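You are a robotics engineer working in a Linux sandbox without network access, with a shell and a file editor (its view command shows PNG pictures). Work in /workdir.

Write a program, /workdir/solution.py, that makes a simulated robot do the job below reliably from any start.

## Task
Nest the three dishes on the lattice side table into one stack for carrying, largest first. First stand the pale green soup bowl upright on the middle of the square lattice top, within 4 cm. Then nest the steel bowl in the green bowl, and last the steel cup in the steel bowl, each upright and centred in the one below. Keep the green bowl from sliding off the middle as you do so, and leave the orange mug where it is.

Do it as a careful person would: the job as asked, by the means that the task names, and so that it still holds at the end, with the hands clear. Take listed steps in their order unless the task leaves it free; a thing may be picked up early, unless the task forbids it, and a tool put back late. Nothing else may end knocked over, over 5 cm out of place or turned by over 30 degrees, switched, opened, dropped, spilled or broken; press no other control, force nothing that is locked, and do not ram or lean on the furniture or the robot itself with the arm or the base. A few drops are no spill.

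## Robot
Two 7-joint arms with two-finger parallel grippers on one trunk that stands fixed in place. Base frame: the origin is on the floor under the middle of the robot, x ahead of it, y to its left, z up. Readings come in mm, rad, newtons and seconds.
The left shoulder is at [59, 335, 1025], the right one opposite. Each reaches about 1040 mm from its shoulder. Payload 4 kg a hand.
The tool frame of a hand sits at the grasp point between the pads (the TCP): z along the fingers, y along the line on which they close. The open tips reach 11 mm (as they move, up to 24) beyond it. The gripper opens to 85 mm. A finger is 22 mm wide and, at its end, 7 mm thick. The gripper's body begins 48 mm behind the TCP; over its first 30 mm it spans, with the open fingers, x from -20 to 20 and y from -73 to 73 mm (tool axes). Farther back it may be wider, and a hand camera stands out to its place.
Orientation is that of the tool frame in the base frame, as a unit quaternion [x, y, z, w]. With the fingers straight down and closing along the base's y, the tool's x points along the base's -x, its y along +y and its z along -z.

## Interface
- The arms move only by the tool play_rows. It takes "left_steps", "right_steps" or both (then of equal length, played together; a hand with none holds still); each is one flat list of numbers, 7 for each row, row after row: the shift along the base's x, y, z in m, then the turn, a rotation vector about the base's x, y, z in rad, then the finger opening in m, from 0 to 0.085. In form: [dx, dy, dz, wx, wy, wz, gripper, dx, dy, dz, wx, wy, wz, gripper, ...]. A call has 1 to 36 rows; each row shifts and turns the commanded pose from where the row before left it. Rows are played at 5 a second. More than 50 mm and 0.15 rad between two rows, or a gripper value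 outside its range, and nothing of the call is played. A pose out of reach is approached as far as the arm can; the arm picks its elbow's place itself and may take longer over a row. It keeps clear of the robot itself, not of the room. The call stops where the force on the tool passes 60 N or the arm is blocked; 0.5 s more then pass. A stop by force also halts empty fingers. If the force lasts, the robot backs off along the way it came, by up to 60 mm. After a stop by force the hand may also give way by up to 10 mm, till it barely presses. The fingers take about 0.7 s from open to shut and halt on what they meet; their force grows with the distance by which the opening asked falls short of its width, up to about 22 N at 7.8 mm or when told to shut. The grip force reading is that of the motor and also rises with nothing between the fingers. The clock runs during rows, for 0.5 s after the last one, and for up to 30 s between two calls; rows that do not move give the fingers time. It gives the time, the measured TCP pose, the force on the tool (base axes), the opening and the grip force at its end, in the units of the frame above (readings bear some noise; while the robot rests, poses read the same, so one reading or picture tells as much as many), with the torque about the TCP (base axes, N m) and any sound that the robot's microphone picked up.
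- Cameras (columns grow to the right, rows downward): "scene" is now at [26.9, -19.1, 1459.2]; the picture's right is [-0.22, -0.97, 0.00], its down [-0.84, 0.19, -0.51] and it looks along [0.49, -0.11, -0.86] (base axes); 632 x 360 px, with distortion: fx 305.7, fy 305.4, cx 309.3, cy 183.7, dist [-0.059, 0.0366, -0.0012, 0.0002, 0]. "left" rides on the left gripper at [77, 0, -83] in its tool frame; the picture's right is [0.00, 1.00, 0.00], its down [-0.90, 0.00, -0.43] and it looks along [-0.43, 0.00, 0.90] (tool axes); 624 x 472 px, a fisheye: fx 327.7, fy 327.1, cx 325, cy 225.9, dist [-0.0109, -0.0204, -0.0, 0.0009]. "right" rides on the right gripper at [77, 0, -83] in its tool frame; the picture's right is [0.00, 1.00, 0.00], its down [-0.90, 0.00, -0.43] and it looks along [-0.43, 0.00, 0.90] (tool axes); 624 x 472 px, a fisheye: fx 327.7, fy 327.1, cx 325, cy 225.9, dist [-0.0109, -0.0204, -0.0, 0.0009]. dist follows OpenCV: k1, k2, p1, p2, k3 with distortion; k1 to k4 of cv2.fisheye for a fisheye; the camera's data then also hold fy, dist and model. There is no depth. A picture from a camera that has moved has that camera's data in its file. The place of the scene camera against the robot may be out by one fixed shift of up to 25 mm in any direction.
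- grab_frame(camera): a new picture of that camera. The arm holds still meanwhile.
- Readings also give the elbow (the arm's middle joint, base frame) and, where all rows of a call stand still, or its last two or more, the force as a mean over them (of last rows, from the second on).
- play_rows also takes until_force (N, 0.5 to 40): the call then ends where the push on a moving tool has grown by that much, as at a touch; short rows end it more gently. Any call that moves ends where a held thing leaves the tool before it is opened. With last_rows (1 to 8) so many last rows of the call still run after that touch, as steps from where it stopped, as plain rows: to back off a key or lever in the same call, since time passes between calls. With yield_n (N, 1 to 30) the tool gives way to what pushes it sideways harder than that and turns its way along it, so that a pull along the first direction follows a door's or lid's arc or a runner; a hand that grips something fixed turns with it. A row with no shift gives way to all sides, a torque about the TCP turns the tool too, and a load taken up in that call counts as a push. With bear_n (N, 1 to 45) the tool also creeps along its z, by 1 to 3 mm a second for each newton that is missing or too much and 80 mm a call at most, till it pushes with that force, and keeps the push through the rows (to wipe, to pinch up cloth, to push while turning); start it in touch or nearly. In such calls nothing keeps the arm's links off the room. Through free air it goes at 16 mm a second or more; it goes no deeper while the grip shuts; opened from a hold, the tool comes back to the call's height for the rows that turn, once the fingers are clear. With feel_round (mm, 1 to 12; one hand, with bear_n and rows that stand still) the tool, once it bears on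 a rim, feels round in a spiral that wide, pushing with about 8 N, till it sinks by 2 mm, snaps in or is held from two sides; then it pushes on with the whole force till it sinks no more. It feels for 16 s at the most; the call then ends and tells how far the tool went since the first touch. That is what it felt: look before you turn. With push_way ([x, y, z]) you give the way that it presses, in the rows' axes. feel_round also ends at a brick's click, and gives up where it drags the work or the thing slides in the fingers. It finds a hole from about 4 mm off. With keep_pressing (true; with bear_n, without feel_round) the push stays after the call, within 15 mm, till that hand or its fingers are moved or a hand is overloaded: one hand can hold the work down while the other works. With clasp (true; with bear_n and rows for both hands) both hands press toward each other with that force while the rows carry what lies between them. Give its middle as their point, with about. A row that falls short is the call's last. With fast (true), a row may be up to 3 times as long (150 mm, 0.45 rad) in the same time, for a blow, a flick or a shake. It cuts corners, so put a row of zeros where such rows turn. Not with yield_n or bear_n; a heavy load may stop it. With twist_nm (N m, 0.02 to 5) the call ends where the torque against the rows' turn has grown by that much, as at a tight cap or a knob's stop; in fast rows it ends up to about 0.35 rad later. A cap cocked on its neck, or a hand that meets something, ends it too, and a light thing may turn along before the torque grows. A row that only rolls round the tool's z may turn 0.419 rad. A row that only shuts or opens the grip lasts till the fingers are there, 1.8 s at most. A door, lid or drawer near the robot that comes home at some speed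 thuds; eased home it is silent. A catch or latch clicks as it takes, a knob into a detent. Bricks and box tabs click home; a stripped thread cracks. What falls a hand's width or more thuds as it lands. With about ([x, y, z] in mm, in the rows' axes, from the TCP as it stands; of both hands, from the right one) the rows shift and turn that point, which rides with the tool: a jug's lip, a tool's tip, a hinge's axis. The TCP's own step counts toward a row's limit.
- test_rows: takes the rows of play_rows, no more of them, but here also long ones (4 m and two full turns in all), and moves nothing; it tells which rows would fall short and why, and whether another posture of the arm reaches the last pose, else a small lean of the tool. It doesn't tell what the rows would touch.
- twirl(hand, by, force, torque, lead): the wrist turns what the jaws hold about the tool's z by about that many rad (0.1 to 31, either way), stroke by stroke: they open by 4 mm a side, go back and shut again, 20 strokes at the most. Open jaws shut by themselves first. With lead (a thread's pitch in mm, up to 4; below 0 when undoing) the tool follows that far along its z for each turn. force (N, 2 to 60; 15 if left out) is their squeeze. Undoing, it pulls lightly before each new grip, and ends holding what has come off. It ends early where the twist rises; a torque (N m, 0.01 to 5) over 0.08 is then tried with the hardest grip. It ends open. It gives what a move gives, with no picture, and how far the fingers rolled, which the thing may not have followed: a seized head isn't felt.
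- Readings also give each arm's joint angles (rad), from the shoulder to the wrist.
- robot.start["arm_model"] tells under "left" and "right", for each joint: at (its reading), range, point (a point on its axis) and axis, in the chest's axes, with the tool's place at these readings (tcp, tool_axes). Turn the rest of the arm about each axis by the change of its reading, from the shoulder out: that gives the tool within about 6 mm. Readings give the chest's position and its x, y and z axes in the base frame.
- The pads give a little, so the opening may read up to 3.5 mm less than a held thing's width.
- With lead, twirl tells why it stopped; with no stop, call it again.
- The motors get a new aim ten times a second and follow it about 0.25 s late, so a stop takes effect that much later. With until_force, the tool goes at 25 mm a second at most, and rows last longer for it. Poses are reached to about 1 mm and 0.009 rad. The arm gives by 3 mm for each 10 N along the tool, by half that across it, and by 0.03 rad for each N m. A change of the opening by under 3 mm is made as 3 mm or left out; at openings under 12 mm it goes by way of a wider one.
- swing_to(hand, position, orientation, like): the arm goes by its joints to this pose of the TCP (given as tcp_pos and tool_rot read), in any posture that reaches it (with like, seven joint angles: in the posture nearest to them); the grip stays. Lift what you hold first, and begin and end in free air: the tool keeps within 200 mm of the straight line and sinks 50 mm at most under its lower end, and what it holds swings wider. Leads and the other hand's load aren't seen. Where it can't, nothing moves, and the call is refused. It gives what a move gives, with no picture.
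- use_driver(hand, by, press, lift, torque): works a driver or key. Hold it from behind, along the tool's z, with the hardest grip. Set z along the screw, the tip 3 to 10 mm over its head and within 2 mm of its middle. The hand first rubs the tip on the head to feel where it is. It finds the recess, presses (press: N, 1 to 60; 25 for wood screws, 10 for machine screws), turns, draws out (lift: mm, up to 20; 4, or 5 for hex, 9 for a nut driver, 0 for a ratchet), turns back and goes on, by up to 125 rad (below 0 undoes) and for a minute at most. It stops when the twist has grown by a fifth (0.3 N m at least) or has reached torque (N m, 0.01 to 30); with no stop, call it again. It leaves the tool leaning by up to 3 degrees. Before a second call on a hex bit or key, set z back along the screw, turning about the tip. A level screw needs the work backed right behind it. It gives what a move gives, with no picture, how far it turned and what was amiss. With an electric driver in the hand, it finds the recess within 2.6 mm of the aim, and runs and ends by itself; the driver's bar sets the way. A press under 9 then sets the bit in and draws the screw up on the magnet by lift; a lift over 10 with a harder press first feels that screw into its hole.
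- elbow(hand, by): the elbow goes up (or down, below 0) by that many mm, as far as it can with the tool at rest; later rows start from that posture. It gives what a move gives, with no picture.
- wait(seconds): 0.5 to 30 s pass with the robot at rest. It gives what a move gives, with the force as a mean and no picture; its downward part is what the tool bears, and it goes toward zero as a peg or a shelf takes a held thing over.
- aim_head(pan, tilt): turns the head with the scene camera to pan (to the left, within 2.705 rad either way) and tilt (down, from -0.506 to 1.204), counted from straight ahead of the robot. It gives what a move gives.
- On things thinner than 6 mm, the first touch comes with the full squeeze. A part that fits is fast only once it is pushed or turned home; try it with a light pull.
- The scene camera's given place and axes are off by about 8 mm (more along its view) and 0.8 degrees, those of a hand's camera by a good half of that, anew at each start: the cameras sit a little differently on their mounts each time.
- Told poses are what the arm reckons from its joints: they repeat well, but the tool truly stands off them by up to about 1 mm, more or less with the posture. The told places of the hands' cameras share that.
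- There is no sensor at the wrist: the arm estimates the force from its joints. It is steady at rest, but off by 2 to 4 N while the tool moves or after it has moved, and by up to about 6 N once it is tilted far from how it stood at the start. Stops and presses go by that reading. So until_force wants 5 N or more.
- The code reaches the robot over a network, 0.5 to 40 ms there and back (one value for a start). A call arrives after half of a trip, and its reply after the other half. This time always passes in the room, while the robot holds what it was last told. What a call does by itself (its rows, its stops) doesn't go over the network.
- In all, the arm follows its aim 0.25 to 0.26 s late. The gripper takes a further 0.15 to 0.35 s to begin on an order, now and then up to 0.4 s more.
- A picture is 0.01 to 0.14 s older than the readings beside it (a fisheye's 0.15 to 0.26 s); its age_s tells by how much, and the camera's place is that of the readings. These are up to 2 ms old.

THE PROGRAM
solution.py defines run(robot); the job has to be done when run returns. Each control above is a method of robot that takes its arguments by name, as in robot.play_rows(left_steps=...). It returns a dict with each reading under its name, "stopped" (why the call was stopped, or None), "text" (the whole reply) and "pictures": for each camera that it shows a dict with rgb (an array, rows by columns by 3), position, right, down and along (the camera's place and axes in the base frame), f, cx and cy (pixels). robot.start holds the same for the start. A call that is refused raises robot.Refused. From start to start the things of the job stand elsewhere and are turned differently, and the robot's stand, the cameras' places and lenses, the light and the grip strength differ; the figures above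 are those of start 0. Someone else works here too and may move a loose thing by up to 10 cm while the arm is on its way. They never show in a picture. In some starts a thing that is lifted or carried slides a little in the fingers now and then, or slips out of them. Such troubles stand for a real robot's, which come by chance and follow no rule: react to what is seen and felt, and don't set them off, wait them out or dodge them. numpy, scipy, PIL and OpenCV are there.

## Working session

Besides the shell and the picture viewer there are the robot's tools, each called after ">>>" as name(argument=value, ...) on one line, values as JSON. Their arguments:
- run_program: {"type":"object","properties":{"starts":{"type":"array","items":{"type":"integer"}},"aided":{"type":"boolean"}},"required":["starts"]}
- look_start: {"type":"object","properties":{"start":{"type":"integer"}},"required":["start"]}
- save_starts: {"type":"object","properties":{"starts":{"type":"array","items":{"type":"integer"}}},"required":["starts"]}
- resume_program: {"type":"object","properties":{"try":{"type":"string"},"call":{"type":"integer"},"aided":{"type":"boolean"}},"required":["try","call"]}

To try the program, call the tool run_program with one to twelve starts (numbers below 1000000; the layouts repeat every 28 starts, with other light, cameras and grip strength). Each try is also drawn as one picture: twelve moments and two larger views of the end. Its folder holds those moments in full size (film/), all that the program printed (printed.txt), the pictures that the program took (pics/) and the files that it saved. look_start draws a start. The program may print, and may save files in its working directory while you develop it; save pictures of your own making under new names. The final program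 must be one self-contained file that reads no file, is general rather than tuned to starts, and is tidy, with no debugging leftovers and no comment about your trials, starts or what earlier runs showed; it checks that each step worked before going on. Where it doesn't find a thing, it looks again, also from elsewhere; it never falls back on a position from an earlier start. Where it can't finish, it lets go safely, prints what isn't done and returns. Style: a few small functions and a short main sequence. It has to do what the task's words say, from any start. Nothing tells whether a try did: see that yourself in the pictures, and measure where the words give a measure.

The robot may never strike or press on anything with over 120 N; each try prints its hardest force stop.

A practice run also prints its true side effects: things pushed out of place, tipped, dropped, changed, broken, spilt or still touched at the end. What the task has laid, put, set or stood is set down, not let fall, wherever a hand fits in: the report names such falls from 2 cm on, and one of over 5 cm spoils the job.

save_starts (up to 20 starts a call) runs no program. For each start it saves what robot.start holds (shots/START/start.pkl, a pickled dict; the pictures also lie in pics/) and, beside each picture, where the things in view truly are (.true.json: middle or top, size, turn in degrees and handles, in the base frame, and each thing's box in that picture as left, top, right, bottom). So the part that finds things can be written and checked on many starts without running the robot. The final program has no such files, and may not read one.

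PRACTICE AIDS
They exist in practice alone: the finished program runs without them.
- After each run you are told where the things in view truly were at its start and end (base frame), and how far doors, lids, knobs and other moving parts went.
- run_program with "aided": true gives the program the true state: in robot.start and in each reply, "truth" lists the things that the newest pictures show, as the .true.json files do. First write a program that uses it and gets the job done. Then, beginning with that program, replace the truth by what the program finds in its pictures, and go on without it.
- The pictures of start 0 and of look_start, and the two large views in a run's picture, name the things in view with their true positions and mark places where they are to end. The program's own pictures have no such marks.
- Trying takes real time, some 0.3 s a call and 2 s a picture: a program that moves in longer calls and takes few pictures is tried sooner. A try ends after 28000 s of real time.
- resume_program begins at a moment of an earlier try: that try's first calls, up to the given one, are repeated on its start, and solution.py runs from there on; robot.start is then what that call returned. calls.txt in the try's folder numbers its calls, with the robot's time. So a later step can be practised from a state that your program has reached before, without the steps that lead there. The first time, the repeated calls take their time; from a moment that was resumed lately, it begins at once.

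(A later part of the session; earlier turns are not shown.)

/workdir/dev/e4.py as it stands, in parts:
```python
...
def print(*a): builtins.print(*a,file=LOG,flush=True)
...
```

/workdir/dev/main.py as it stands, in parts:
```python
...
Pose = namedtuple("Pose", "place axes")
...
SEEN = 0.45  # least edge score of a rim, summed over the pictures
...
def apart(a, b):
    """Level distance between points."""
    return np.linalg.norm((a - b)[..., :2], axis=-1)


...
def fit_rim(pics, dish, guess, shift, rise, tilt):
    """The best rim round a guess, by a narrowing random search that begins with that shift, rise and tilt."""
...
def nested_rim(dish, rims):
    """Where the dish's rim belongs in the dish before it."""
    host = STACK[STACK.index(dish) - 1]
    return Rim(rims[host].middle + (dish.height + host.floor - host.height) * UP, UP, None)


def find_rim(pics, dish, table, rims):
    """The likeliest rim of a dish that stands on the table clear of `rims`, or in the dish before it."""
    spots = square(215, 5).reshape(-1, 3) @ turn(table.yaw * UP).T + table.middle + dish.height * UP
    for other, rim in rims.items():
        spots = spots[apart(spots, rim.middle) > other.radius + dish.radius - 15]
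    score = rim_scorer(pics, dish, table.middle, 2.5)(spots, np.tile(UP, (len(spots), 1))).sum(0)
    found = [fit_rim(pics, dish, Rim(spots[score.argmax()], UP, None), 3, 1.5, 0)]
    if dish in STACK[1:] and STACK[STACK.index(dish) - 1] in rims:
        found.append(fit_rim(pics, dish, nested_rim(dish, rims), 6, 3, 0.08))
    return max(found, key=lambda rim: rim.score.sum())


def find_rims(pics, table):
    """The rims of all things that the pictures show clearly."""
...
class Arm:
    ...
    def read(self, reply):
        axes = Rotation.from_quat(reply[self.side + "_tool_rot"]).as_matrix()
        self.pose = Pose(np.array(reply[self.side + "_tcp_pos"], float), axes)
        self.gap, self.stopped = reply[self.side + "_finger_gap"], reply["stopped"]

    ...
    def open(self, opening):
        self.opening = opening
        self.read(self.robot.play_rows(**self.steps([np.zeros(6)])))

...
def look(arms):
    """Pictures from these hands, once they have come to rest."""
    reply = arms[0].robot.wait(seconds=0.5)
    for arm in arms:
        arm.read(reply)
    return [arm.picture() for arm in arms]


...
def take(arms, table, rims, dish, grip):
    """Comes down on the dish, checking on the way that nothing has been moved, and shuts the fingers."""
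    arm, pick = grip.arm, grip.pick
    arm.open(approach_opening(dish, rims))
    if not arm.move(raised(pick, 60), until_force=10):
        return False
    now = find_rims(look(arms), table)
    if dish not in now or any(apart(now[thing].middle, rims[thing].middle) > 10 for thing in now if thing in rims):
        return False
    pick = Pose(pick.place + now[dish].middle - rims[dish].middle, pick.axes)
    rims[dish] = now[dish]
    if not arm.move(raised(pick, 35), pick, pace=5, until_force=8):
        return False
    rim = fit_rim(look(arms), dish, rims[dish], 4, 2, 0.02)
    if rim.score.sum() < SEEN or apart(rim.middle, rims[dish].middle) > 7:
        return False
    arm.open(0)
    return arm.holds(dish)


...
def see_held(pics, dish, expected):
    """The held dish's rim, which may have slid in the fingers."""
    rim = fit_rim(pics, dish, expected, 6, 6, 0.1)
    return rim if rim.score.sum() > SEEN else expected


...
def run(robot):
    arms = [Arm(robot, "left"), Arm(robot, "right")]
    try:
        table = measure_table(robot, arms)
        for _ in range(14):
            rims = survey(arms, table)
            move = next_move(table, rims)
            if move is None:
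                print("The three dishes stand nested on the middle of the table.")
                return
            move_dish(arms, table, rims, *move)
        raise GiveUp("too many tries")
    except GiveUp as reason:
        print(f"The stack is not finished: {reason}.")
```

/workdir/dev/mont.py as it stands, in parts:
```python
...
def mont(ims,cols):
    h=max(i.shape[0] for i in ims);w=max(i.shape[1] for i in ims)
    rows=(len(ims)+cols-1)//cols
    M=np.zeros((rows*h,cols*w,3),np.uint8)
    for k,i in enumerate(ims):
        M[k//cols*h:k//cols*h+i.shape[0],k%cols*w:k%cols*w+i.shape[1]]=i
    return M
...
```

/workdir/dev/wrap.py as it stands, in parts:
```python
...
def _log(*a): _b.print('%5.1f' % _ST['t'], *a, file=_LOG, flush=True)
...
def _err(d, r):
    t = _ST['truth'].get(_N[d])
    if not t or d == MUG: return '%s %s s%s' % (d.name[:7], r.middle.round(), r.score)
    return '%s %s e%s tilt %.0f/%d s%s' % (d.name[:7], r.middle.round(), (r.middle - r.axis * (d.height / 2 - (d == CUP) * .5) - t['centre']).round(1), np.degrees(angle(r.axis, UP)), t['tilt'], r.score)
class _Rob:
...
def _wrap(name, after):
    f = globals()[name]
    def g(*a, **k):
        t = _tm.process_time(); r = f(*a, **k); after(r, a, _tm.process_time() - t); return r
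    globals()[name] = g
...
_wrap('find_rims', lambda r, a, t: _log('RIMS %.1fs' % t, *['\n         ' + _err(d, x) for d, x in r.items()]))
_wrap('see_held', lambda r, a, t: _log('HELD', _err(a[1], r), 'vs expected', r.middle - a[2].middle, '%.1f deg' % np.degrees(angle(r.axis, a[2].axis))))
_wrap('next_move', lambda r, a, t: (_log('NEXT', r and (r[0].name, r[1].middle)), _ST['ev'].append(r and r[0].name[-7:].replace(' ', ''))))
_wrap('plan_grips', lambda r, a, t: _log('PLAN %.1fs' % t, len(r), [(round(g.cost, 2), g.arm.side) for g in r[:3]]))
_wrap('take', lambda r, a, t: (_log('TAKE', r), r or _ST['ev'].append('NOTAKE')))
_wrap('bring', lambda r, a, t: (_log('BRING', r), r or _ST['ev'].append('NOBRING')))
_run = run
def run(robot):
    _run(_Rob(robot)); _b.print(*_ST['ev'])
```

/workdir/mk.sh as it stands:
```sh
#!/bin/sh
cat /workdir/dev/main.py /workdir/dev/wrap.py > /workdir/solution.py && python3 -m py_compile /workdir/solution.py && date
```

```bash
cd /workdir; sed -n 325,400p dev/main.py; cat dev/mont.py
```

```text
        ahead = level(-self.sign * heading)
        axes = np.column_stack([ahead, np.cross(ahead, UP), -UP]) @ turn([0, lean, 0])
        return self.swing(Pose(table.middle - back * ahead + height * UP - axes @ CAMERA, axes))

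    def withdraw(self, table):
        """Rises clear of the dishes and goes to the side, from where the camera sees the whole table."""
        short = table.middle[2] + 190 - self.pose.place[2]
        if short > 0:
            self.move(raised(self.pose, short))
        if self.opening < 85:
            self.open(85)
        self.view(table, *SIDE_VIEW)


def look(arms):
    """Pictures from these hands, once they have come to rest."""
    reply = arms[0].robot.wait(seconds=0.5)
    for arm in arms:
        arm.read(reply)
    return [arm.picture() for arm in arms]


# ---------------------------------------------------------------- looking round

def spot_table(robot):
    """The table's rough place, from the head camera."""
    pic = robot.start["pictures"]["scene"]
    for pan, tilt in ((0, 1.0), (0.5, 0.9), (-0.5, 0.9), (0, 0.6), (None, None)):
        ahead = Table(np.array([750.0, 0, 500]), 0)
        table, score = match_lattice([pic], ahead, 352, range(-100, 101, 25), np.arange(0, 180, 2.5))
        if score > 0.35:
            return table
        if pan is not None:
            robot.aim_head(pan=pan, tilt=tilt)
            pic = robot.grab_frame(camera="scene")["pictures"]["scene"]
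    raise GiveUp("the lattice table was not found")


def measure_table(robot, arms):
    """Looks at the lattice from several sides with both hands; gives the table and corrects the cameras."""
    table = spot_table(robot)
    shots = [(hand, robot.start["pictures"][arm.side]) for hand, arm in enumerate(arms)]
    for arm in arms:
        arm.withdraw(table)
    for _ in range(2):
        for hand, arm in enumerate(arms):
            for view in (*TOP_VIEWS, SIDE_VIEW):
                arm.view(table, *view)
                shots.append((hand, look([arm])[0]))
        table, _ = match_lattice([pic for _, pic in shots], table, 100, range(-48, 49, 8), range(-3, 4))
        table, fixes, agree = calibrate(shots, table)
        if agree > 60:
            for arm, fix in zip(arms, fixes):
                arm.fix = fix
            return table
    raise GiveUp("the lattice could not be measured")


def survey(arms, table):
    """The rims of the things on the table; where one is missing, the hands look from above as well."""
    pics = look(arms)
    rims = find_rims(pics, table)
    for view in TOP_VIEWS:
        if len(rims) == 4:
            break
        for arm in arms:
            arm.view(table, *view)
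            pics.append(look([arm])[0])
            arm.withdraw(table)
        rims = find_rims(pics[-2:], table)
    return rims


# ---------------------------------------------------------------- planning

def grip_pose(dish, rim, heading, side, lean):
import pickle,numpy as np,cv2,sys
def mont(ims,cols):
    h=max(i.shape[0] for i in ims);w=max(i.shape[1] for i in ims)
    rows=(len(ims)+cols-1)//cols
    M=np.zeros((rows*h,cols*w,3),np.uint8)
    for k,i in enumerate(ims):
        M[k//cols*h:k//cols*h+i.shape[0],k%cols*w:k%cols*w+i.shape[1]]=i
    return M
if __name__=='__main__':
  for a in range(0,28,12):
    ims=[]
    for s in range(a,min(a+12,40)):
        st=pickle.load(open(f'shots/{s}/start.pkl','rb'))
        im=st['pictures']['scene']['rgb'][...,::-1].copy()
        cv2.putText(im,str(s),(5,25),0,0.9,(0,0,255),2)
        ims.append(im)
    cv2.imwrite(f'dev/scene_{a}.png',mont(ims,3))
```

```bash
cd /workdir; grep -v '  #' runs/009_start12/log.txt | cut -c1-200 | sed -n 95,260p
```

```text
211.2 LOOK 29 #145
211.2 RIMS 0.6s 
         green b [689.   5. 553.] e[ 2.6 -0.1 -3.8] tilt 0/0 s[0.15 0.52] 
         steel b [491.  47. 549.] e[ 0.5 -1.5 -1.4] tilt 0/0 s[0.78 0.72] 
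         steel c [777. 135. 576.] e[-0.1 -0.3  1.6] tilt 0/0 s[0.85 0.9 ] 
         orange  [889.  26. 586.] s[0.62 0.63]
211.2 NEXT ('green bowl', array([701.84,  43.62, 556.22]))
211.2 PLAN 0.4s 40 [(np.float64(0.17), 'right'), (np.float64(0.17), 'right'), (np.float64(0.26), 'right')]
222.1 LOOK 30 #152
222.1 RIMS 0.6s 
         green b [687.   3. 554.] e[ 0.9 -1.9 -2.2] tilt 0/0 s[0.13 0.58] 
         steel b [491.  48. 550.] e[ 1.  -1.  -0.6] tilt 0/0 s[0.78 0.11] 
         steel c [777. 134. 575.] e[-0.3 -0.6  1. ] tilt 0/0 s[0.83 0.83] 
         orange  [893.  20. 580.] s[0.68 0.  ]
227.3 LOOK 31 #156
228.8 TAKE True
231.5 LOOK 32 #161
231.5 HELD green b [702.  44. 578.] e[0.1 0.5 0.8] tilt 3/0 s[0.27 0.63] vs expected [0.67 1.37 3.32] 2.3 deg
233.7 LOOK 33 #165
233.7 HELD green b [700.  57. 556.] e[  0.8  21.7 -12.7] tilt 16/2 s[0.2  0.49] vs expected [ -1.71  12.99 -14.29] 15.8 deg
239.1 BRING True
249.7 LOOK 34 #174
249.7 RIMS 0.6s 
         green b [702.  15. 555.] e[ 1.7 -0.4 -1.9] tilt 0/0 s[0.21 0.59] 
         steel b [491.  48. 549.] e[ 0.6 -1.5 -1.5] tilt 0/0 s[0.78 0.72] 
         steel c [777. 134. 575.] e[ 0.1 -0.6  1.4] tilt 0/0 s[0.85 0.9 ] 
         orange  [889.  26. 586.] s[0.67 0.61]
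249.7 NEXT ('steel bowl', array([701.68,  14.56, 557.13]))
249.7 PLAN 0.3s 40 [(np.float64(0.18), 'left'), (np.float64(0.2), 'left'), (np.float64(0.21), 'left')]
261.8 LOOK 35 #181
261.8 RIMS 0.6s 
         green b [698.  12. 560.] e[-2.5 -3.1  3.5] tilt 0/0 s[0.01 0.6 ] 
         steel b [490.  48. 549.] e[-0.4 -1.  -1.1] tilt 0/0 s[0.69 0.47] 
         steel c [781. 141. 569.] e[ 3.9  5.7 -4.9] tilt 0/0 s[0.   0.96] 
         orange  [888.  25. 587.] s[0.   0.62]
267.0 LOOK 36 #185
268.6 TAKE True
274.1 LOOK 37 #190
274.1 HELD steel b [707.  10. 633.] e[17.8 -0.7  6. ] tilt 25/1 s[0.49 0.23] vs expected [ 6.31 -5.33  4.7 ] 25.3 deg
276.3       left hand out of reach, approached as far as the arm can: row 5 (row 5: joint 4 at its end (1 is at the shoulder); short by 4.0 mm and 0.087 rad)
276.3 BRING False
280.8 LOOK 38 #195
280.8 HELD steel b [481.  37. 614.] e[  2.4   2.  -18.5] tilt 6/26 s[0.5  0.45] vs expected [-11.03 -10.49 -16.85] 6.6 deg
284.2 LOOK 39 #199
284.2 HELD steel b [490.  59. 546.] e[  5.5  10.8 -35.6] tilt 6/23 s[0.54 0.39] vs expected [ -1.61  11.19 -16.51] 6.3 deg
288.3 BRING True
298.8 LOOK 40 #208
298.8 RIMS 0.6s 
         green b [701.  14. 556.] e[ 1.3 -1.2 -0.4] tilt 0/0 s[0.17 0.54] 
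         steel b [462.  11. 549.] e[ 1.3 -1.2 -1.4] tilt 0/0 s[0.66 0.71] 
         steel c [777. 135. 575.] e[ 0.  -0.4  1.2] tilt 0/0 s[0.79 0.92] 
         orange  [889.  26. 585.] s[0.61 0.62]
298.8 NEXT ('steel bowl', array([701.26,  13.76, 558.64]))
298.8 PLAN 0.3s 40 [(np.float64(0.27), 'right'), (np.float64(0.29), 'right'), (np.float64(0.33), 'right')]
309.9 LOOK 41 #215
309.9 RIMS 0.7s 
         green b [440.  15. 548.] e[-259.8    0.4   -8.9] tilt 0/0 s[0.31 0.23] 
         steel b [462.  11. 550.] e[ 0.1 -0.9 -0.4] tilt 2/0 s[0.63 0.76] 
         steel c [779. 133. 573.] e[ 2.1 -1.8 -1.1] tilt 0/0 s[0.8 0. ] 
         orange  [894.  20. 579.] s[0.68 0.  ]
309.9 TAKE False
318.7 LOOK 42 #221
318.7 RIMS 0.6s 
         green b [701.  14. 556.] e[ 0.6 -1.2 -0.5] tilt 0/0 s[0.16 0.61] 
         steel b [462.  11. 549.] e[ 1.2 -1.3 -1.6] tilt 0/0 s[0.65 0.72] 
         steel c [777. 135. 575.] e[-0.2 -0.3  1.4] tilt 0/0 s[0.79 0.9 ] 
         orange  [889.  26. 585.] s[0.61 0.62]
318.7 NEXT ('green bowl', array([701.84,  43.62, 556.22]))
318.7 PLAN 0.4s 40 [(np.float64(0.17), 'right'), (np.float64(0.17), 'right'), (np.float64(0.26), 'right')]
329.4 LOOK 43 #228
329.4 RIMS 0.7s 
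         green b [700.  14. 556.] e[ 0.4 -1.3 -0.6] tilt 0/0 s[0.23 0.59] 
         steel b [463.  12. 551.] e[2.2 0.2 0.1] tilt 0/0 s[0.67 0.12] 
         steel c [776. 135. 575.] e[-0.7 -0.2  1. ] tilt 0/0 s[0.75 0.87] 
         orange  [894.  20. 579.] s[0.73 0.  ]
334.7 LOOK 44 #232
336.2 TAKE True
338.7 LOOK 45 #237
338.7 HELD green b [699.  53. 563.] e[ -1.1  16.7 -12.1] tilt 12/1 s[0.21 0.5 ] vs expected [ -3.03   9.61 -13.17] 11.4 deg
341.1 LOOK 46 #241
341.1 HELD green b [706.  38. 584.] e[ 0.7  1.  -0.6] tilt 13/11 s[0.29 0.54] vs expected [ 3.66 -6.38 14.31] 12.8 deg
347.1 BRING True
357.7 LOOK 47 #250
357.7 RIMS 0.6s 
         green b [704.  44. 553.] e[ 2.5  0.6 -3.1] tilt 0/0 s[0.16 0.58] 
         steel b [462.  11. 549.] e[ 1.2 -1.4 -1.5] tilt 0/0 s[0.67 0.71] 
         steel c [777. 135. 575.] e[-0.  -0.3  1.5] tilt 0/0 s[0.77 0.88] 
         orange  [890.  26. 585.] s[0.67 0.63]
357.7 NEXT ('steel bowl', array([704.46,  43.56, 555.94]))
357.7 PLAN 0.3s 40 [(np.float64(0.42), 'right'), (np.float64(0.42), 'right'), (np.float64(0.45), 'left')]
368.9 LOOK 48 #257
368.9 RIMS 0.7s 
         steel b [462.  12. 550.] e[ 0.6 -0.3 -0.3] tilt 0/0 s[0.62 0.71] 
         steel c [780. 133. 572.] e[ 2.8 -2.3 -1.9] tilt 0/0 s[0.77 0.  ] 
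         orange  [893.  21. 580.] s[0.68 0.  ]
374.2 LOOK 49 #261
375.7 TAKE True
382.0 LOOK 50 #266
382.0 HELD steel b [706.  46. 625.] e[ 0.4 -1.7 -1.4] tilt 3/1 s[0.41 0.65] vs expected [ 1.54  2.76 -2.24] 2.9 deg
385.0 LOOK 51 #270
385.0 HELD steel b [702.  45. 570.] e[ 1.  -0.5 -1.1] tilt 4/2 s[0.38 0.67] vs expected [-2.64  1.45  0.18] 4.3 deg
387.5 BRING True
398.6 LOOK 52 #279
398.6 RIMS 0.7s 
         green b [705.  44. 555.] e[ 3.  -0.4 -1.3] tilt 0/0 s[0.47 0.62] 
         steel b [703.  44. 557.] e[ 0.7 -0.7 -1.1] tilt 2/0 s[0.76 0.66] 
         steel c [777. 135. 575.] e[ 0.1 -0.3  1.1] tilt 0/0 s[0.77 0.9 ] 
         orange  [889.  26. 585.] s[0.69 0.63]
398.6 NEXT ('steel cup', array([702.6 ,  44.45, 585.89]))
398.6 PLAN 0.2s 11 [(np.float64(1.23), 'left'), (np.float64(1.23), 'left'), (np.float64(1.25), 'left')]
410.7 LOOK 53 #286
410.7 RIMS 0.7s 
         green b [703.  43. 556.] e[ 0.8 -0.7 -0.2] tilt 0/0 s[0.24 0.64] 
         steel b [703.  43. 555.] e[ 0.7  0.1 -3.6] tilt 3/0 s[0.45 0.67] 
         steel c [778. 135. 574.] e[1.2 0.3 0.3] tilt 0/0 s[0.83 0.89] 
         orange  [887.  24. 586.] s[0.75 0.56]
416.0 LOOK 54 #290
417.8 TAKE True
423.5 LOOK 55 #295
423.5 HELD steel c [701.  45. 655.] e[ 1.3 -1.5 -0.5] tilt 3/0 s[0.97 0.45] vs expected [-1.32 -0.38 -0.32] 3.4 deg
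426.6 LOOK 56 #299
426.6 HELD steel c [705.  43. 599.] e[-3.9  0.9  0.4] tilt 14/3 s[0.97 0.33] vs expected [ 3.28 -1.97  0.  ] 13.6 deg
429.5 BRING True
438.6 LOOK 57 #307
438.6 RIMS 0.6s 
         green b [705.  45. 554.] e[ 2.5  1.4 -2.8] tilt 0/0 s[0.48 0.59] 
         steel b [703.  43. 564.] e[ 6.  -1.5  6.4] tilt 11/0 s[0.67 0.68] 
         steel c [707.  43. 586.] e[ 0.1 -2.  -0.5] tilt 4/0 s[0.78 0.75] 
         orange  [889.  26. 585.] s[0.66 0.64]
438.6 NEXT ('steel cup', array([562.52,  40.46, 574.22]))
438.6 PLAN 0.2s 18 [(np.float64(0.2), 'left'), (np.float64(0.38), 'left'), (np.float64(0.44), 'left')]
448.5 LOOK 58 #314
448.5 RIMS 0.7s 
         green b [703.  45. 554.] e[ 0.7  0.7 -2.2] tilt 0/0 s[0.73 0.64] 
         steel b [703.  43. 562.] e[ 4.1 -1.   3.7] tilt 6/0 s[0.77 0.61] 
         steel c [707.  40. 585.] e[-3.6  0.6 -1.4] tilt 8/0 s[0.9  0.55] 
         orange  [885.  28. 586.] s[0.09 0.5 ]
453.9 LOOK 59 #318
455.7 TAKE True
460.6 LOOK 60 #323
460.6 HELD steel c [561.  41. 663.] e[-1.8 -0.7 -0.9] tilt 8/8 s[0.94 0.44] vs expected [-0.71  0.54 -0.33] 8.2 deg
464.3 LOOK 61 #327
464.3 HELD steel c [562.  41. 588.] e[-1.9  1.  -0.5] tilt 3/2 s[0.92 0.27] vs expected [-0.16  0.34  0.79] 2.8 deg
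466.9 BRING True
476.8 LOOK 62 #335
476.8 RIMS 0.7s 
         green b [705.  43. 555.] e[ 2.6 -1.1 -1.6] tilt 0/0 s[0.45 0.56] 
         steel b [703.  45. 557.] e[ 1.1 -0.6 -1.3] tilt 2/0 s[0.77 0.66] 
         steel c [566.  37. 574.] e[-0.4 -0.9  0.2] tilt 0/0 s[0.8  0.81] 
         orange  [889.  26. 585.] s[0.66 0.64]
476.8 NEXT ('steel cup', array([702.93,  44.55, 585.68]))
476.8 PLAN 0.2s 17 [(np.float64(0.3), 'left'), (np.float64(0.44), 'left'), (np.float64(0.53), 'right')]
487.1 LOOK 63 #342
487.1 RIMS 0.7s 
         green b [704.  48. 549.] e[ 2.2  4.1 -7.1] tilt 0/0 s[0.38 0.68] 
         steel b [702.  45. 555.] e[ 0.4  1.5 -3.3] tilt 2/0 s[0.63 0.69] 
         steel c [499.  -6. 575.] e[ 0.7 -1.4  1.2] tilt 0/0 s[0.65 0.74] 
         orange  [679. 170. 591.] s[0.3  0.31]
487.1 TAKE False
494.4 LOOK 64 #347
494.4 RIMS 0.6s 
         green b [704.  43. 555.] e[ 2.4 -1.3 -1.3] tilt 0/0 s[0.45 0.56] 
         steel b [703.  44. 557.] e[ 0.7 -0.8 -1.1] tilt 2/0 s[0.75 0.66] 
         steel c [499.  -6. 574.] e[ 0.9 -1.3  0.4] tilt 0/0 s[0.79 0.76] 
         orange  [889.  26. 585.] s[0.67 0.64]
494.4 NEXT ('steel cup', array([702.64,  44.32, 585.86]))
```

```bash
cd /workdir; cut -c1-200 runs/009_start4/log.txt | sed -n 14,200p | sed 's/q \[.*\]//' 
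```

```text
 43.9 LOOK 6 #20
 47.4   #21 swing_to right [654.3, 102.4, 753.2] gap 85.2 F [-0.7, 1.4, -0.4]  
 48.4 LOOK 7 #23
 54.7   #24 swing_to right [617.7, -162.8, 822.2] gap 85.2 F [-1.6, 2.1, 3.3]  
 55.7 LOOK 8 #26
 55.7 CAL agree 316.0
 55.7 TABLE Table(middle=array([739.19,  82.04, 493.83]), yaw=np.float64(0.82255878930794)) err [ 0.19  1.04 -1.17] [array([ 4.64,  2.33,  3.01, -0.01,  0.01, -0.01]), array([ 2.79, -2.78,  7.33,  0. 
 58.8 LOOK 9 #29
 58.8 RIMS 0.6s 
         green b [ 772. -154.  554.] e[ 2.7  0.1 -2.9] tilt 0/0 s[0.75 0.53] 
         steel b [640. 221. 548.] e[ 0.6 -0.7 -2.6] tilt 0/0 s[0.63 0.72] 
         steel c [803. 222. 573.] e[-0.5  0.3 -0.6] tilt 0/0 s[0.62 0.85] 
         orange  [922.  61. 583.] s[0.75 0.58]
 58.8 NEXT ('green bowl', array([739.19,  82.04, 554.83]))
 58.8 PLAN 0.3s 36 [(np.float64(0.35), 'right'), (np.float64(0.39), 'right'), (np.float64(0.42), 'right')]
 64.3   #30 swing_to right [742.7, -218.3, 683.1] gap 85.2 F [0.2, 0.1, 1.4]  
 65.8   #32 play_rows right [742.7, -218.3, 683.0] gap 36.4 F [0.3, 0.2, 1.6]  
 69.1   #33 play_rows right [743.2, -219.2, 613.6] gap 36.4 F [-0.7, 0.8, 0.7]  
 70.1 LOOK 10 #36
 70.1 RIMS 0.6s 
         green b [ 771. -152.  554.] e[ 1.5  1.9 -2.8] tilt 0/0 s[0.78 0.54] 
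         steel b [639. 222. 550.] e[ 0.1 -0.4 -0.5] tilt 0/0 s[0.64 0.3 ] 
         steel c [800. 223. 576.] e[-2.7  0.9  2.4] tilt 0/0 s[0.67 0.51] 
         orange  [920.  63. 586.] s[0.74 0.62]
 74.4   #37 play_rows right [741.6, -216.9, 553.8] gap 36.4 F [-1.0, 2.1, 2.5]  
 75.4 LOOK 11 #40
 76.8   #41 play_rows right [741.1, -216.1, 553.9] gap 4.0 F [-3.1, 2.7, 2.7]  
 76.8 TAKE True
 81.1   #42 play_rows right [709.6, 17.3, 574.3] gap 4.0 F [-1.2, 1.2, -1.4]  
 82.1 LOOK 12 #45
 82.1 HELD green b [741.  80. 576.] e[ 1.3  1.7 -1.7] tilt 1/0 s[0.49 0.64] vs expected [ 1.53 -0.81  1.78] 1.7 deg
 83.1   #46 play_rows right [707.5, 18.4, 568.3] gap 4.0 F [-0.3, 0.5, -1.3]  
 84.1 LOOK 13 #49
 84.1 HELD green b [738.  82. 568.] e[ 1.2  2.4 -1.7] tilt 0/1 s[0.44 0.63] vs expected [-0.18  0.41 -1.47] 0.2 deg
 86.7   #50 play_rows right [708.8, 18.8, 553.9] gap 4.0 F [-1.1, 2.7, 0.5]  
 86.7 BRING True
 87.8   #51 play_rows right [708.5, 18.5, 552.6] gap 28.0 F [0.5, 1.6, 3.3]  
 89.5   #52 play_rows right [708.5, 18.4, 597.0] gap 28.0 F [0.1, 1.0, -0.8]  
 91.0   #53 play_rows right [708.1, 18.7, 684.8] gap 28.0 F [0.6, 2.8, -0.6]  
 92.3   #54 play_rows right [708.5, 18.7, 684.9] gap 84.8 F [-1.1, 0.7, -0.8]  
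 96.2   #55 swing_to right [591.1, -148.8, 791.2] gap 84.8 F [-1.0, 0.7, 1.9]  
 97.2 LOOK 14 #58
 97.2 RIMS 0.6s 
         green b [742.  81. 553.] e[ 3.2  0.7 -3.9] tilt 0/0 s[0.5  0.53] 
         steel b [640. 221. 548.] e[ 0.6 -0.8 -2.1] tilt 0/0 s[0.65 0.72] 
         steel c [802. 222. 574.] e[-1.   0.1 -0.4] tilt 0/0 s[0.64 0.84] 
         orange  [921.  62. 585.] s[0.75 0.63]
 97.2 NEXT ('steel bowl', array([742.23,  80.69, 555.13]))
 97.2 PLAN 0.3s 32 [(np.float64(0.27), 'left'), (np.float64(0.3), 'left'), (np.float64(0.34), 'left')]
101.9   #59 swing_to left [639.0, 270.9, 683.5] gap 85.2 F [0.5, 1.1, 0.3]  
103.4   #61 play_rows left [639.2, 271.1, 683.7] gap 36.0 F [0.6, 1.2, 0.1]  
106.7   #62 play_rows left [638.8, 271.0, 613.2] gap 36.0 F [-0.7, 0.4, 1.9]  
107.7 LOOK 15 #65
107.7 RIMS 0.6s 
         green b [740.  83. 553.] e[ 1.3  2.5 -3.4] tilt 0/0 s[0.32 0.53] 
         steel b [639. 222. 549.] e[-0.1  0.4 -1.6] tilt 0/0 s[0.75 0.82] 
         steel c [807. 230. 567.] e[ 3.9  7.7 -7. ] tilt 0/0 s[0.   0.92] 
         orange  [926.  64. 583.] s[0.   0.65]
111.8   #66 play_rows left [637.6, 271.4, 554.3] gap 36.0 F [1.3, 0.2, 1.7]  
112.8 LOOK 16 #69
114.4   #70 play_rows left [637.6, 271.4, 554.7] gap 6.4 F [1.3, -0.1, 2.4]  
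114.4 TAKE True
118.7   #71 play_rows left [731.1, 128.8, 633.8] gap 6.4 F [0.5, 0.6, 1.4]  
119.8 LOOK 17 #74
119.8 HELD steel b [743.  82. 628.] e[-0.9  0.7 -0.7] tilt 1/1 s[0.69 0.77] vs expected [ 0.08  1.18 -0.  ] 1.1 deg
121.8   #75 play_rows left [731.0, 127.3, 574.0] gap 6.4 F [-0.3, 0.0, 1.8]  
122.8 LOOK 18 #78
122.8 HELD steel b [743.  81. 571.] e[0.7 2.8 1.3] tilt 3/0 s[0.66 0.53] vs expected [0.19 0.89 1.52] 3.4 deg
125.3   #79 play_rows left [729.5, 126.5, 561.4] gap 6.4 F [1.4, 1.1, -0.1]  stopped in row 10 (left hand): the force on the tool changed by as much as 
125.3 BRING True
126.4   #80 play_rows left [730.4, 126.1, 562.5] gap 13.6 F [0.8, 0.0, 1.9]  
128.1   #81 play_rows left [729.0, 126.7, 605.9] gap 14.0 F [0.0, -1.2, 0.9]  
129.4   #82 play_rows left [729.6, 126.7, 685.1] gap 14.0 F [-0.8, 0.2, 0.1]  
131.1   #83 play_rows left [729.6, 126.9, 684.7] gap 85.2 F [-0.4, 0.4, 0.9]  
136.1   #84 swing_to left [591.2, 312.9, 791.0] gap 85.2 F [-1.1, -0.6, 1.9]  
137.1 LOOK 19 #87
137.1 RIMS 0.7s 
         green b [742.  84. 554.] e[ 1.8  1.5 -2. ] tilt 0/0 s[0.57 0.6 ] 
         steel b [739.  83. 555.] e[ 0.5  0.5 -3. ] tilt 2/2 s[0.75 0.64] 
         steel c [803. 222. 573.] e[-0.2  0.1 -0.6] tilt 0/0 s[0.77 0.87] 
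         orange  [923.  62. 583.] s[0.8  0.63]
137.1 NEXT ('steel cup', array([739.44,  83.41, 584.  ]))
137.1 PLAN 0.2s 8 [(np.float64(0.66), 'left'), (np.float64(0.75), 'left'), (np.float64(0.93), 'left')]
143.0   #88 swing_to left [800.0, 221.6, 698.7] gap 85.2 F [0.3, 1.1, 1.0]  
143.7   #90 play_rows left [800.2, 221.9, 698.9] gap 85.2 F [0.3, 1.4, 0.7]  
147.0   #91 play_rows left [801.3, 221.3, 629.4] gap 85.2 F [1.0, 1.2, 2.4]  
148.0 LOOK 20 #94
148.0 RIMS 0.7s 
         green b [742.  84. 555.] e[ 2.   1.2 -1.6] tilt 0/0 s[0.27 0.64] 
         steel b [741.  85. 556.] e[ 0.1  1.1 -2.6] tilt 5/2 s[0.31 0.65] 
         steel c [803. 222. 573.] e[ 0.   0.1 -0.8] tilt 0/0 s[0.87 0.79] 
         orange  [920.  62. 585.] s[0.53 0.63]
152.4   #95 play_rows left [800.6, 221.3, 568.8] gap 85.2 F [1.2, 1.0, 1.6]  
153.4 LOOK 21 #98
155.3   #99 play_rows left [800.7, 221.4, 569.7] gap 71.2 F [0.9, 1.3, 1.4]  
155.3 TAKE True
157.0   #100 play_rows left [799.8, 219.3, 651.3] gap 47.2 F [0.6, 1.3, -0.1]  stopped in row 7 (left hand): the held thing left the tool; the commanded p
157.0 BRING False
158.7   #101 play_rows left [799.5, 219.3, 651.2] gap 85.2 F [0.6, 1.4, 0.8]  
160.4   #102 play_rows left [800.0, 219.2, 696.2] gap 85.2 F [-1.3, 1.4, -0.1]  
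165.4   #103 swing_to left [591.2, 312.8, 790.4] gap 85.2 F [-1.2, 0.8, 1.7]  
166.4 LOOK 22 #106
166.4 RIMS 0.6s 
         green b [742.  85. 554.] e[ 1.9  1.7 -2.3] tilt 0/0 s[0.53 0.63] 
         steel b [739.  83. 555.] e[ 0.6  0.6 -3.2] tilt 2/2 s[0.76 0.64] 
         steel c [813. 202. 573.] e[-1.1  1.  -0.7] tilt 0/0 s[0.71 0.85] 
         orange  [923.  63. 583.] s[0.81 0.64]
166.4 NEXT ('steel cup', array([739.47,  83.36, 583.82]))
166.4 PLAN 0.2s 7 [(np.float64(0.99), 'left'), (np.float64(1.02), 'left'), (np.float64(1.11), 'left')]
172.9   #107 swing_to left [810.1, 200.5, 698.9] gap 85.2 F [2.7, 1.1, 0.6]  
173.6   #109 play_rows left [810.1, 200.9, 699.2] gap 85.2 F [2.6, 1.2, 0.7]  
176.9   #110 play_rows left [809.7, 200.5, 628.6] gap 85.2 F [0.1, 0.9, 3.2]  
177.9 LOOK 23 #113
177.9 RIMS 0.6s 
         green b [742.  86. 555.] e[ 1.8  2.5 -1.9] tilt 0/0 s[0.2  0.68] 
         steel b [738.  84. 555.] e[-0.2  1.  -3.6] tilt 2/2 s[0.18 0.67] 
         steel c [814. 201. 574.] e[0.2 0.4 0.1] tilt 0/0 s[0.82 0.85] 
         orange  [923.  62. 584.] s[0.61 0.64]
182.1   #114 play_rows left [811.7, 200.7, 570.4] gap 85.2 F [-0.9, 0.7, 0.2]  
183.1 LOOK 24 #117
185.0   #118 play_rows left [811.9, 200.5, 570.9] gap 71.6 F [-0.5, 1.1, 2.1]  
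185.0 TAKE True
189.1   #119 play_rows left [737.3, 84.9, 650.5] gap 71.6 F [0.5, -0.2, 1.9]  
190.1 LOOK 25 #122
190.1 HELD steel c [737.  85. 654.] e[ 0.8 -0.5 -0.1] tilt 3/1 s[0.99 0.46] vs expected [-2.14  0.77  0.2 ] 2.7 deg
192.2   #123 play_rows left [739.2, 83.4, 594.5] gap 71.6 F [-1.2, 0.7, 2.0]  
193.2 LOOK 26 #126
193.2 HELD steel c [742.  84. 599.] e[-1.9 -1.8  1.3] tilt 8/2 s[0.98 0.35] vs expected [2.7  0.3  0.54] 8.5 deg
195.8   #127 play_rows left [739.5, 82.2, 586.0] gap 71.6 F [-0.4, 1.1, 0.2]  stopped in row 10 (left hand): the force on the tool changed by as much as 
195.8 BRING True
196.9   #128 play_rows left [739.4, 82.2, 585.9] gap 85.2 F [-0.3, 0.7, -0.5]  
198.6   #129 play_rows left [739.8, 81.5, 630.9] gap 85.2 F [1.2, 0.4, 0.9]  
199.7   #130 play_rows left [739.5, 82.5, 683.7] gap 85.2 F [0.6, 0.6, -1.0]  
204.0   #131 swing_to left [591.1, 312.9, 790.7] gap 85.2 F [-0.8, 0.4, 1.5]  
205.0 LOOK 27 #134
205.0 RIMS 0.6s 
         green b [742.  83. 554.] e[ 1.9  0.2 -3. ] tilt 0/0 s[0.56 0.55] 
         steel b [741.  85. 563.] e[6.7 1.9 4.9] tilt 9/1 s[0.76 0.55] 
         steel c [743.  88. 585.] e[ 1.6 -0.5 -0.6] tilt 4/1 s[0.81 0.73] 
         orange  [923.  62. 584.] s[0.81 0.63]
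205.0 NEXT ('steel cup', array([603.62, 112.38, 572.83]))
205.0 PLAN 0.2s 15 [(np.float64(0.21), 'left'), (np.float64(0.35), 'left'), (np.float64(0.53), 'left')]
209.9   #135 swing_to left [742.0, 87.8, 710.6] gap 85.2 F [1.6, 0.9, 2.0]  
210.7   #137 play_rows left [742.0, 88.1, 710.7] gap 85.2 F [1.5, 0.8, 2.1]  
214.0   #138 play_rows left [742.8, 87.7, 640.0] gap 85.2 F [1.1, 1.1, 2.7]  
215.0 LOOK 28 #141
215.0 RIMS 0.6s 
         green b [741.  86. 551.] e[ 0.7  2.8 -5.1] tilt 0/0 s[0.67 0.6 ] 
         steel b [740.  83. 563.] e[1.3 0.7 4.1] tilt 2/1 s[0.82 0.43] 
         steel c [746.  87. 584.] e[-2.6  2.3 -1.5] tilt 7/1 s[0.9 0.6] 
         orange  [643. -60. 587.] s[0.3  0.21]
215.0 TAKE False
216.9   #142 play_rows left [743.1, 87.7, 683.7] gap 85.2 F [0.3, -0.6, 2.0]  
220.9   #143 swing_to left [591.2, 313.0, 790.8] gap 85.2 F [1.1, 0.4, 2.8]  
221.9 LOOK 29 #146
221.9 RIMS 0.6s 
         green b [742.  83. 553.] e[ 1.8 -0.5 -3.2] tilt 0/0 s[0.6  0.54] 
         steel b [741.  84. 563.] e[5.8 1.4 4.8] tilt 8/1 s[0.78 0.52] 
         steel c [743.  87. 585.] e[ 0.9 -0.2 -0.5] tilt 3/1 s[0.82 0.74] 
         orange  [924.  63. 583.] s[0.8  0.63]
221.9 NEXT None
```

```bash
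cd /workdir; cat > dev/ov.py <<'EOF'
import sys,pickle,numpy as np,cv2
sys.path.insert(0,'/workdir/dev')
import main as M
from mont import mont
N={'soup bowl':M.GREEN,'steel rice bowl':M.STEEL,'steel cup':M.CUP}
def load(run,k):
    return pickle.load(open(f'/workdir/runs/{run}/look_{k:02d}.pkl','rb'))
if __name__=='__main__':
    run=sys.argv[1]; ims=[]
    for k in map(int,sys.argv[3:]):
        d=load(run,k)
        for p in d['pics']:
            im=p['rgb'][...,::-1].copy()
            cv2.putText(im,str(k),(5,25),0,0.9,(0,0,255),2)
            ims.append(im)
    cv2.imwrite('/workdir/dev/v.png',mont(ims,int(sys.argv[2])))
    print(d['truth'])
EOF
python3 dev/ov.py 009_start12 2 12 37 57
```

```text
{'soup bowl': {'name': 'soup bowl', 'centre': [702.0, 44.0, 526.0], 'size': [146.0, 142.0, 61.0], 'yaw': -38.0, 'tilt': 0, 'foot_top_z': [495.0, 556.0]}, 'steel rice bowl': {'name': 'steel rice bowl', 'centre': [702.0, 44.0, 531.0], 'size': [104.0, 99.0, 55.0], 'yaw': 167.0, 'tilt': 0, 'foot_top_z': [503.0, 559.0]}, 'steel cup': {'name': 'steel cup', 'centre': [707.0, 43.0, 548.0], 'size': [72.0, 68.0, 80.0], 'yaw': 12.0, 'tilt': 0, 'foot_top_z': [507.0, 588.0]}, 'lattice tray': {'name': 'lattice tray', 'centre': [704.0, 46.0, 491.0], 'size': [500.0, 480.0, 20.0], 'yaw': -133.0, 'tilt': 0, 'foot_top_z': [481.0, 501.0]}, 'mug': {'name': 'mug', 'centre': [900.0, 13.0, 541.0], 'size': [119.0, 80.0, 92.0], 'yaw': -45.0, 'tilt': 0, 'foot_top_z': [495.0, 587.0], 'handles': [[937.0, -25.0, 547.0]]}, 'lattice side table': {'name': 'lattice side table', 'centre': [704.0, 46.0, 244.0], 'size': [426.0, 426.0, 478.0], 'yaw': -133.0, 'tilt': 0, 'foot_top_z': [5.0, 483.0]}}
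```

View /workdir/dev/v.png

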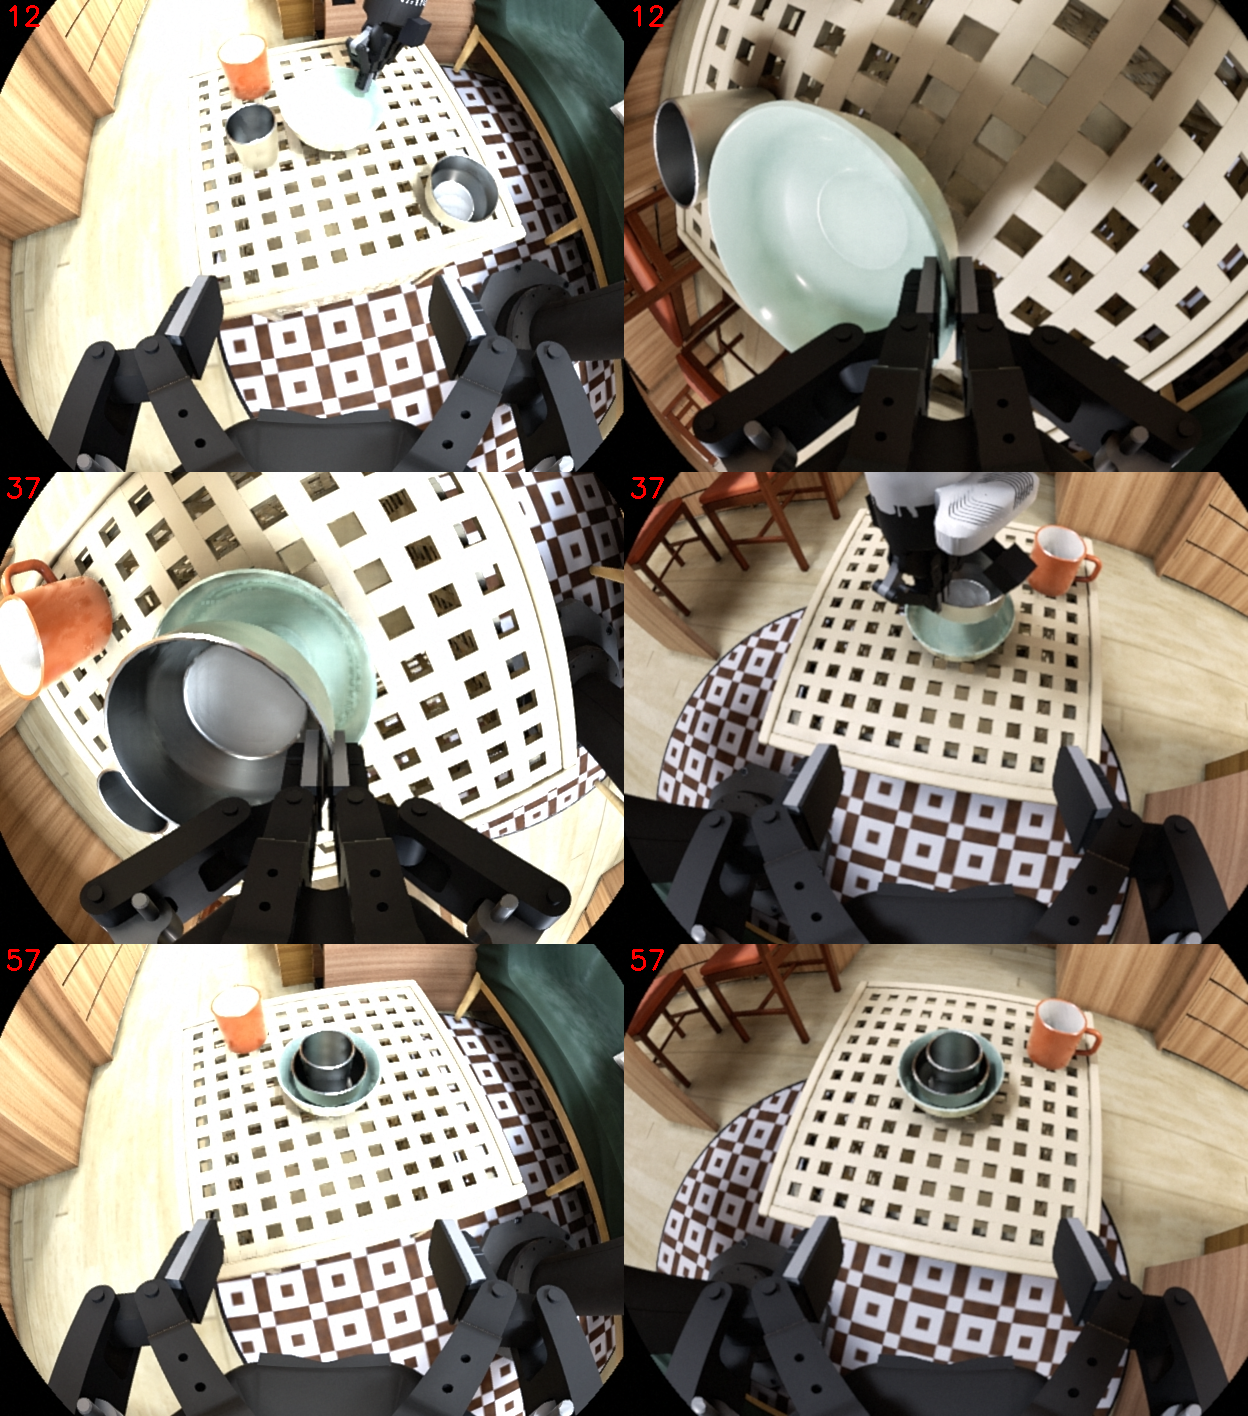

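```bash
cd /workdir; cp dev/main.py dev/main_v1.py; python3 - <<'EOF'
s=open('dev/main.py').read()
s=s.replace("rim = fit_rim(pics, dish, expected, 6, 6, 0.1)\n    return rim if rim.score.sum() > SEEN else expected","rim = fit_rim(pics, dish, expected, 1.5, 1.5, 0)\n    return rim if rim.score.sum() > SEEN else expected")
s=s.replace("nested_rim(dish, rims), 6, 3, 0.08)","nested_rim(dish, rims), 4, 1, 0)")
s=s.replace("""    now = find_rims(look(arms), table)
    if dish not in now or any(apart(now[thing].middle, rims[thing].middle) > 10 for thing in now if thing in rims):
        return False
    pick = Pose(pick.place + now[dish].middle - rims[dish].middle, pick.axes)
    rims[dish] = now[dish]
""","""    now = fit_rim(look(arms), dish, rims[dish], 3, 1, 0)
    if now.score.sum() < 0.6 or apart(now.middle, rims[dish].middle) > 8:
        return False
    pick = Pose(pick.place + now.middle - rims[dish].middle, pick.axes)
    rims[dish] = now
""")
s=s.replace("rims[dish], 4, 2, 0.02)","rims[dish], 3, 1, 0)")
s=s.replace("range(14)","range(9)")
open('dev/main.py','w').write(s)
w=open('dev/wrap.py').read()
w=w.replace("_wrap('see_held', lambda r, a, t: _log('HELD', _err(a[1], r),","_wrap('see_held', lambda r, a, t: _log('HELD', _err(a[1], r), 'EXP', _err(a[1], a[2]),")
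w=w.replace("_wrap('take',","_wrap('fit_rim', lambda r, a, t: _ST.setdefault('fits', []).append((_ST['pics'], a[1].name, tuple(a[2]), a[3:], tuple(r))))\n_wrap('take',")
w=w.replace("_run(_Rob(robot)); _b.print(*_ST['ev'])","_run(_Rob(robot)); _b.print(*_ST['ev']); _pk.dump(_ST.get('fits'), open('fits.pkl', 'wb'))")
open('dev/wrap.py','w').write(w)
EOF
./mk.sh; df -h /workdir | tail -1; du -sh runs; nproc
```

```text
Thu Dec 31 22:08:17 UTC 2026
/dev/vda        252G  2.9G   79G   4% /
1.4G	runs
2
```

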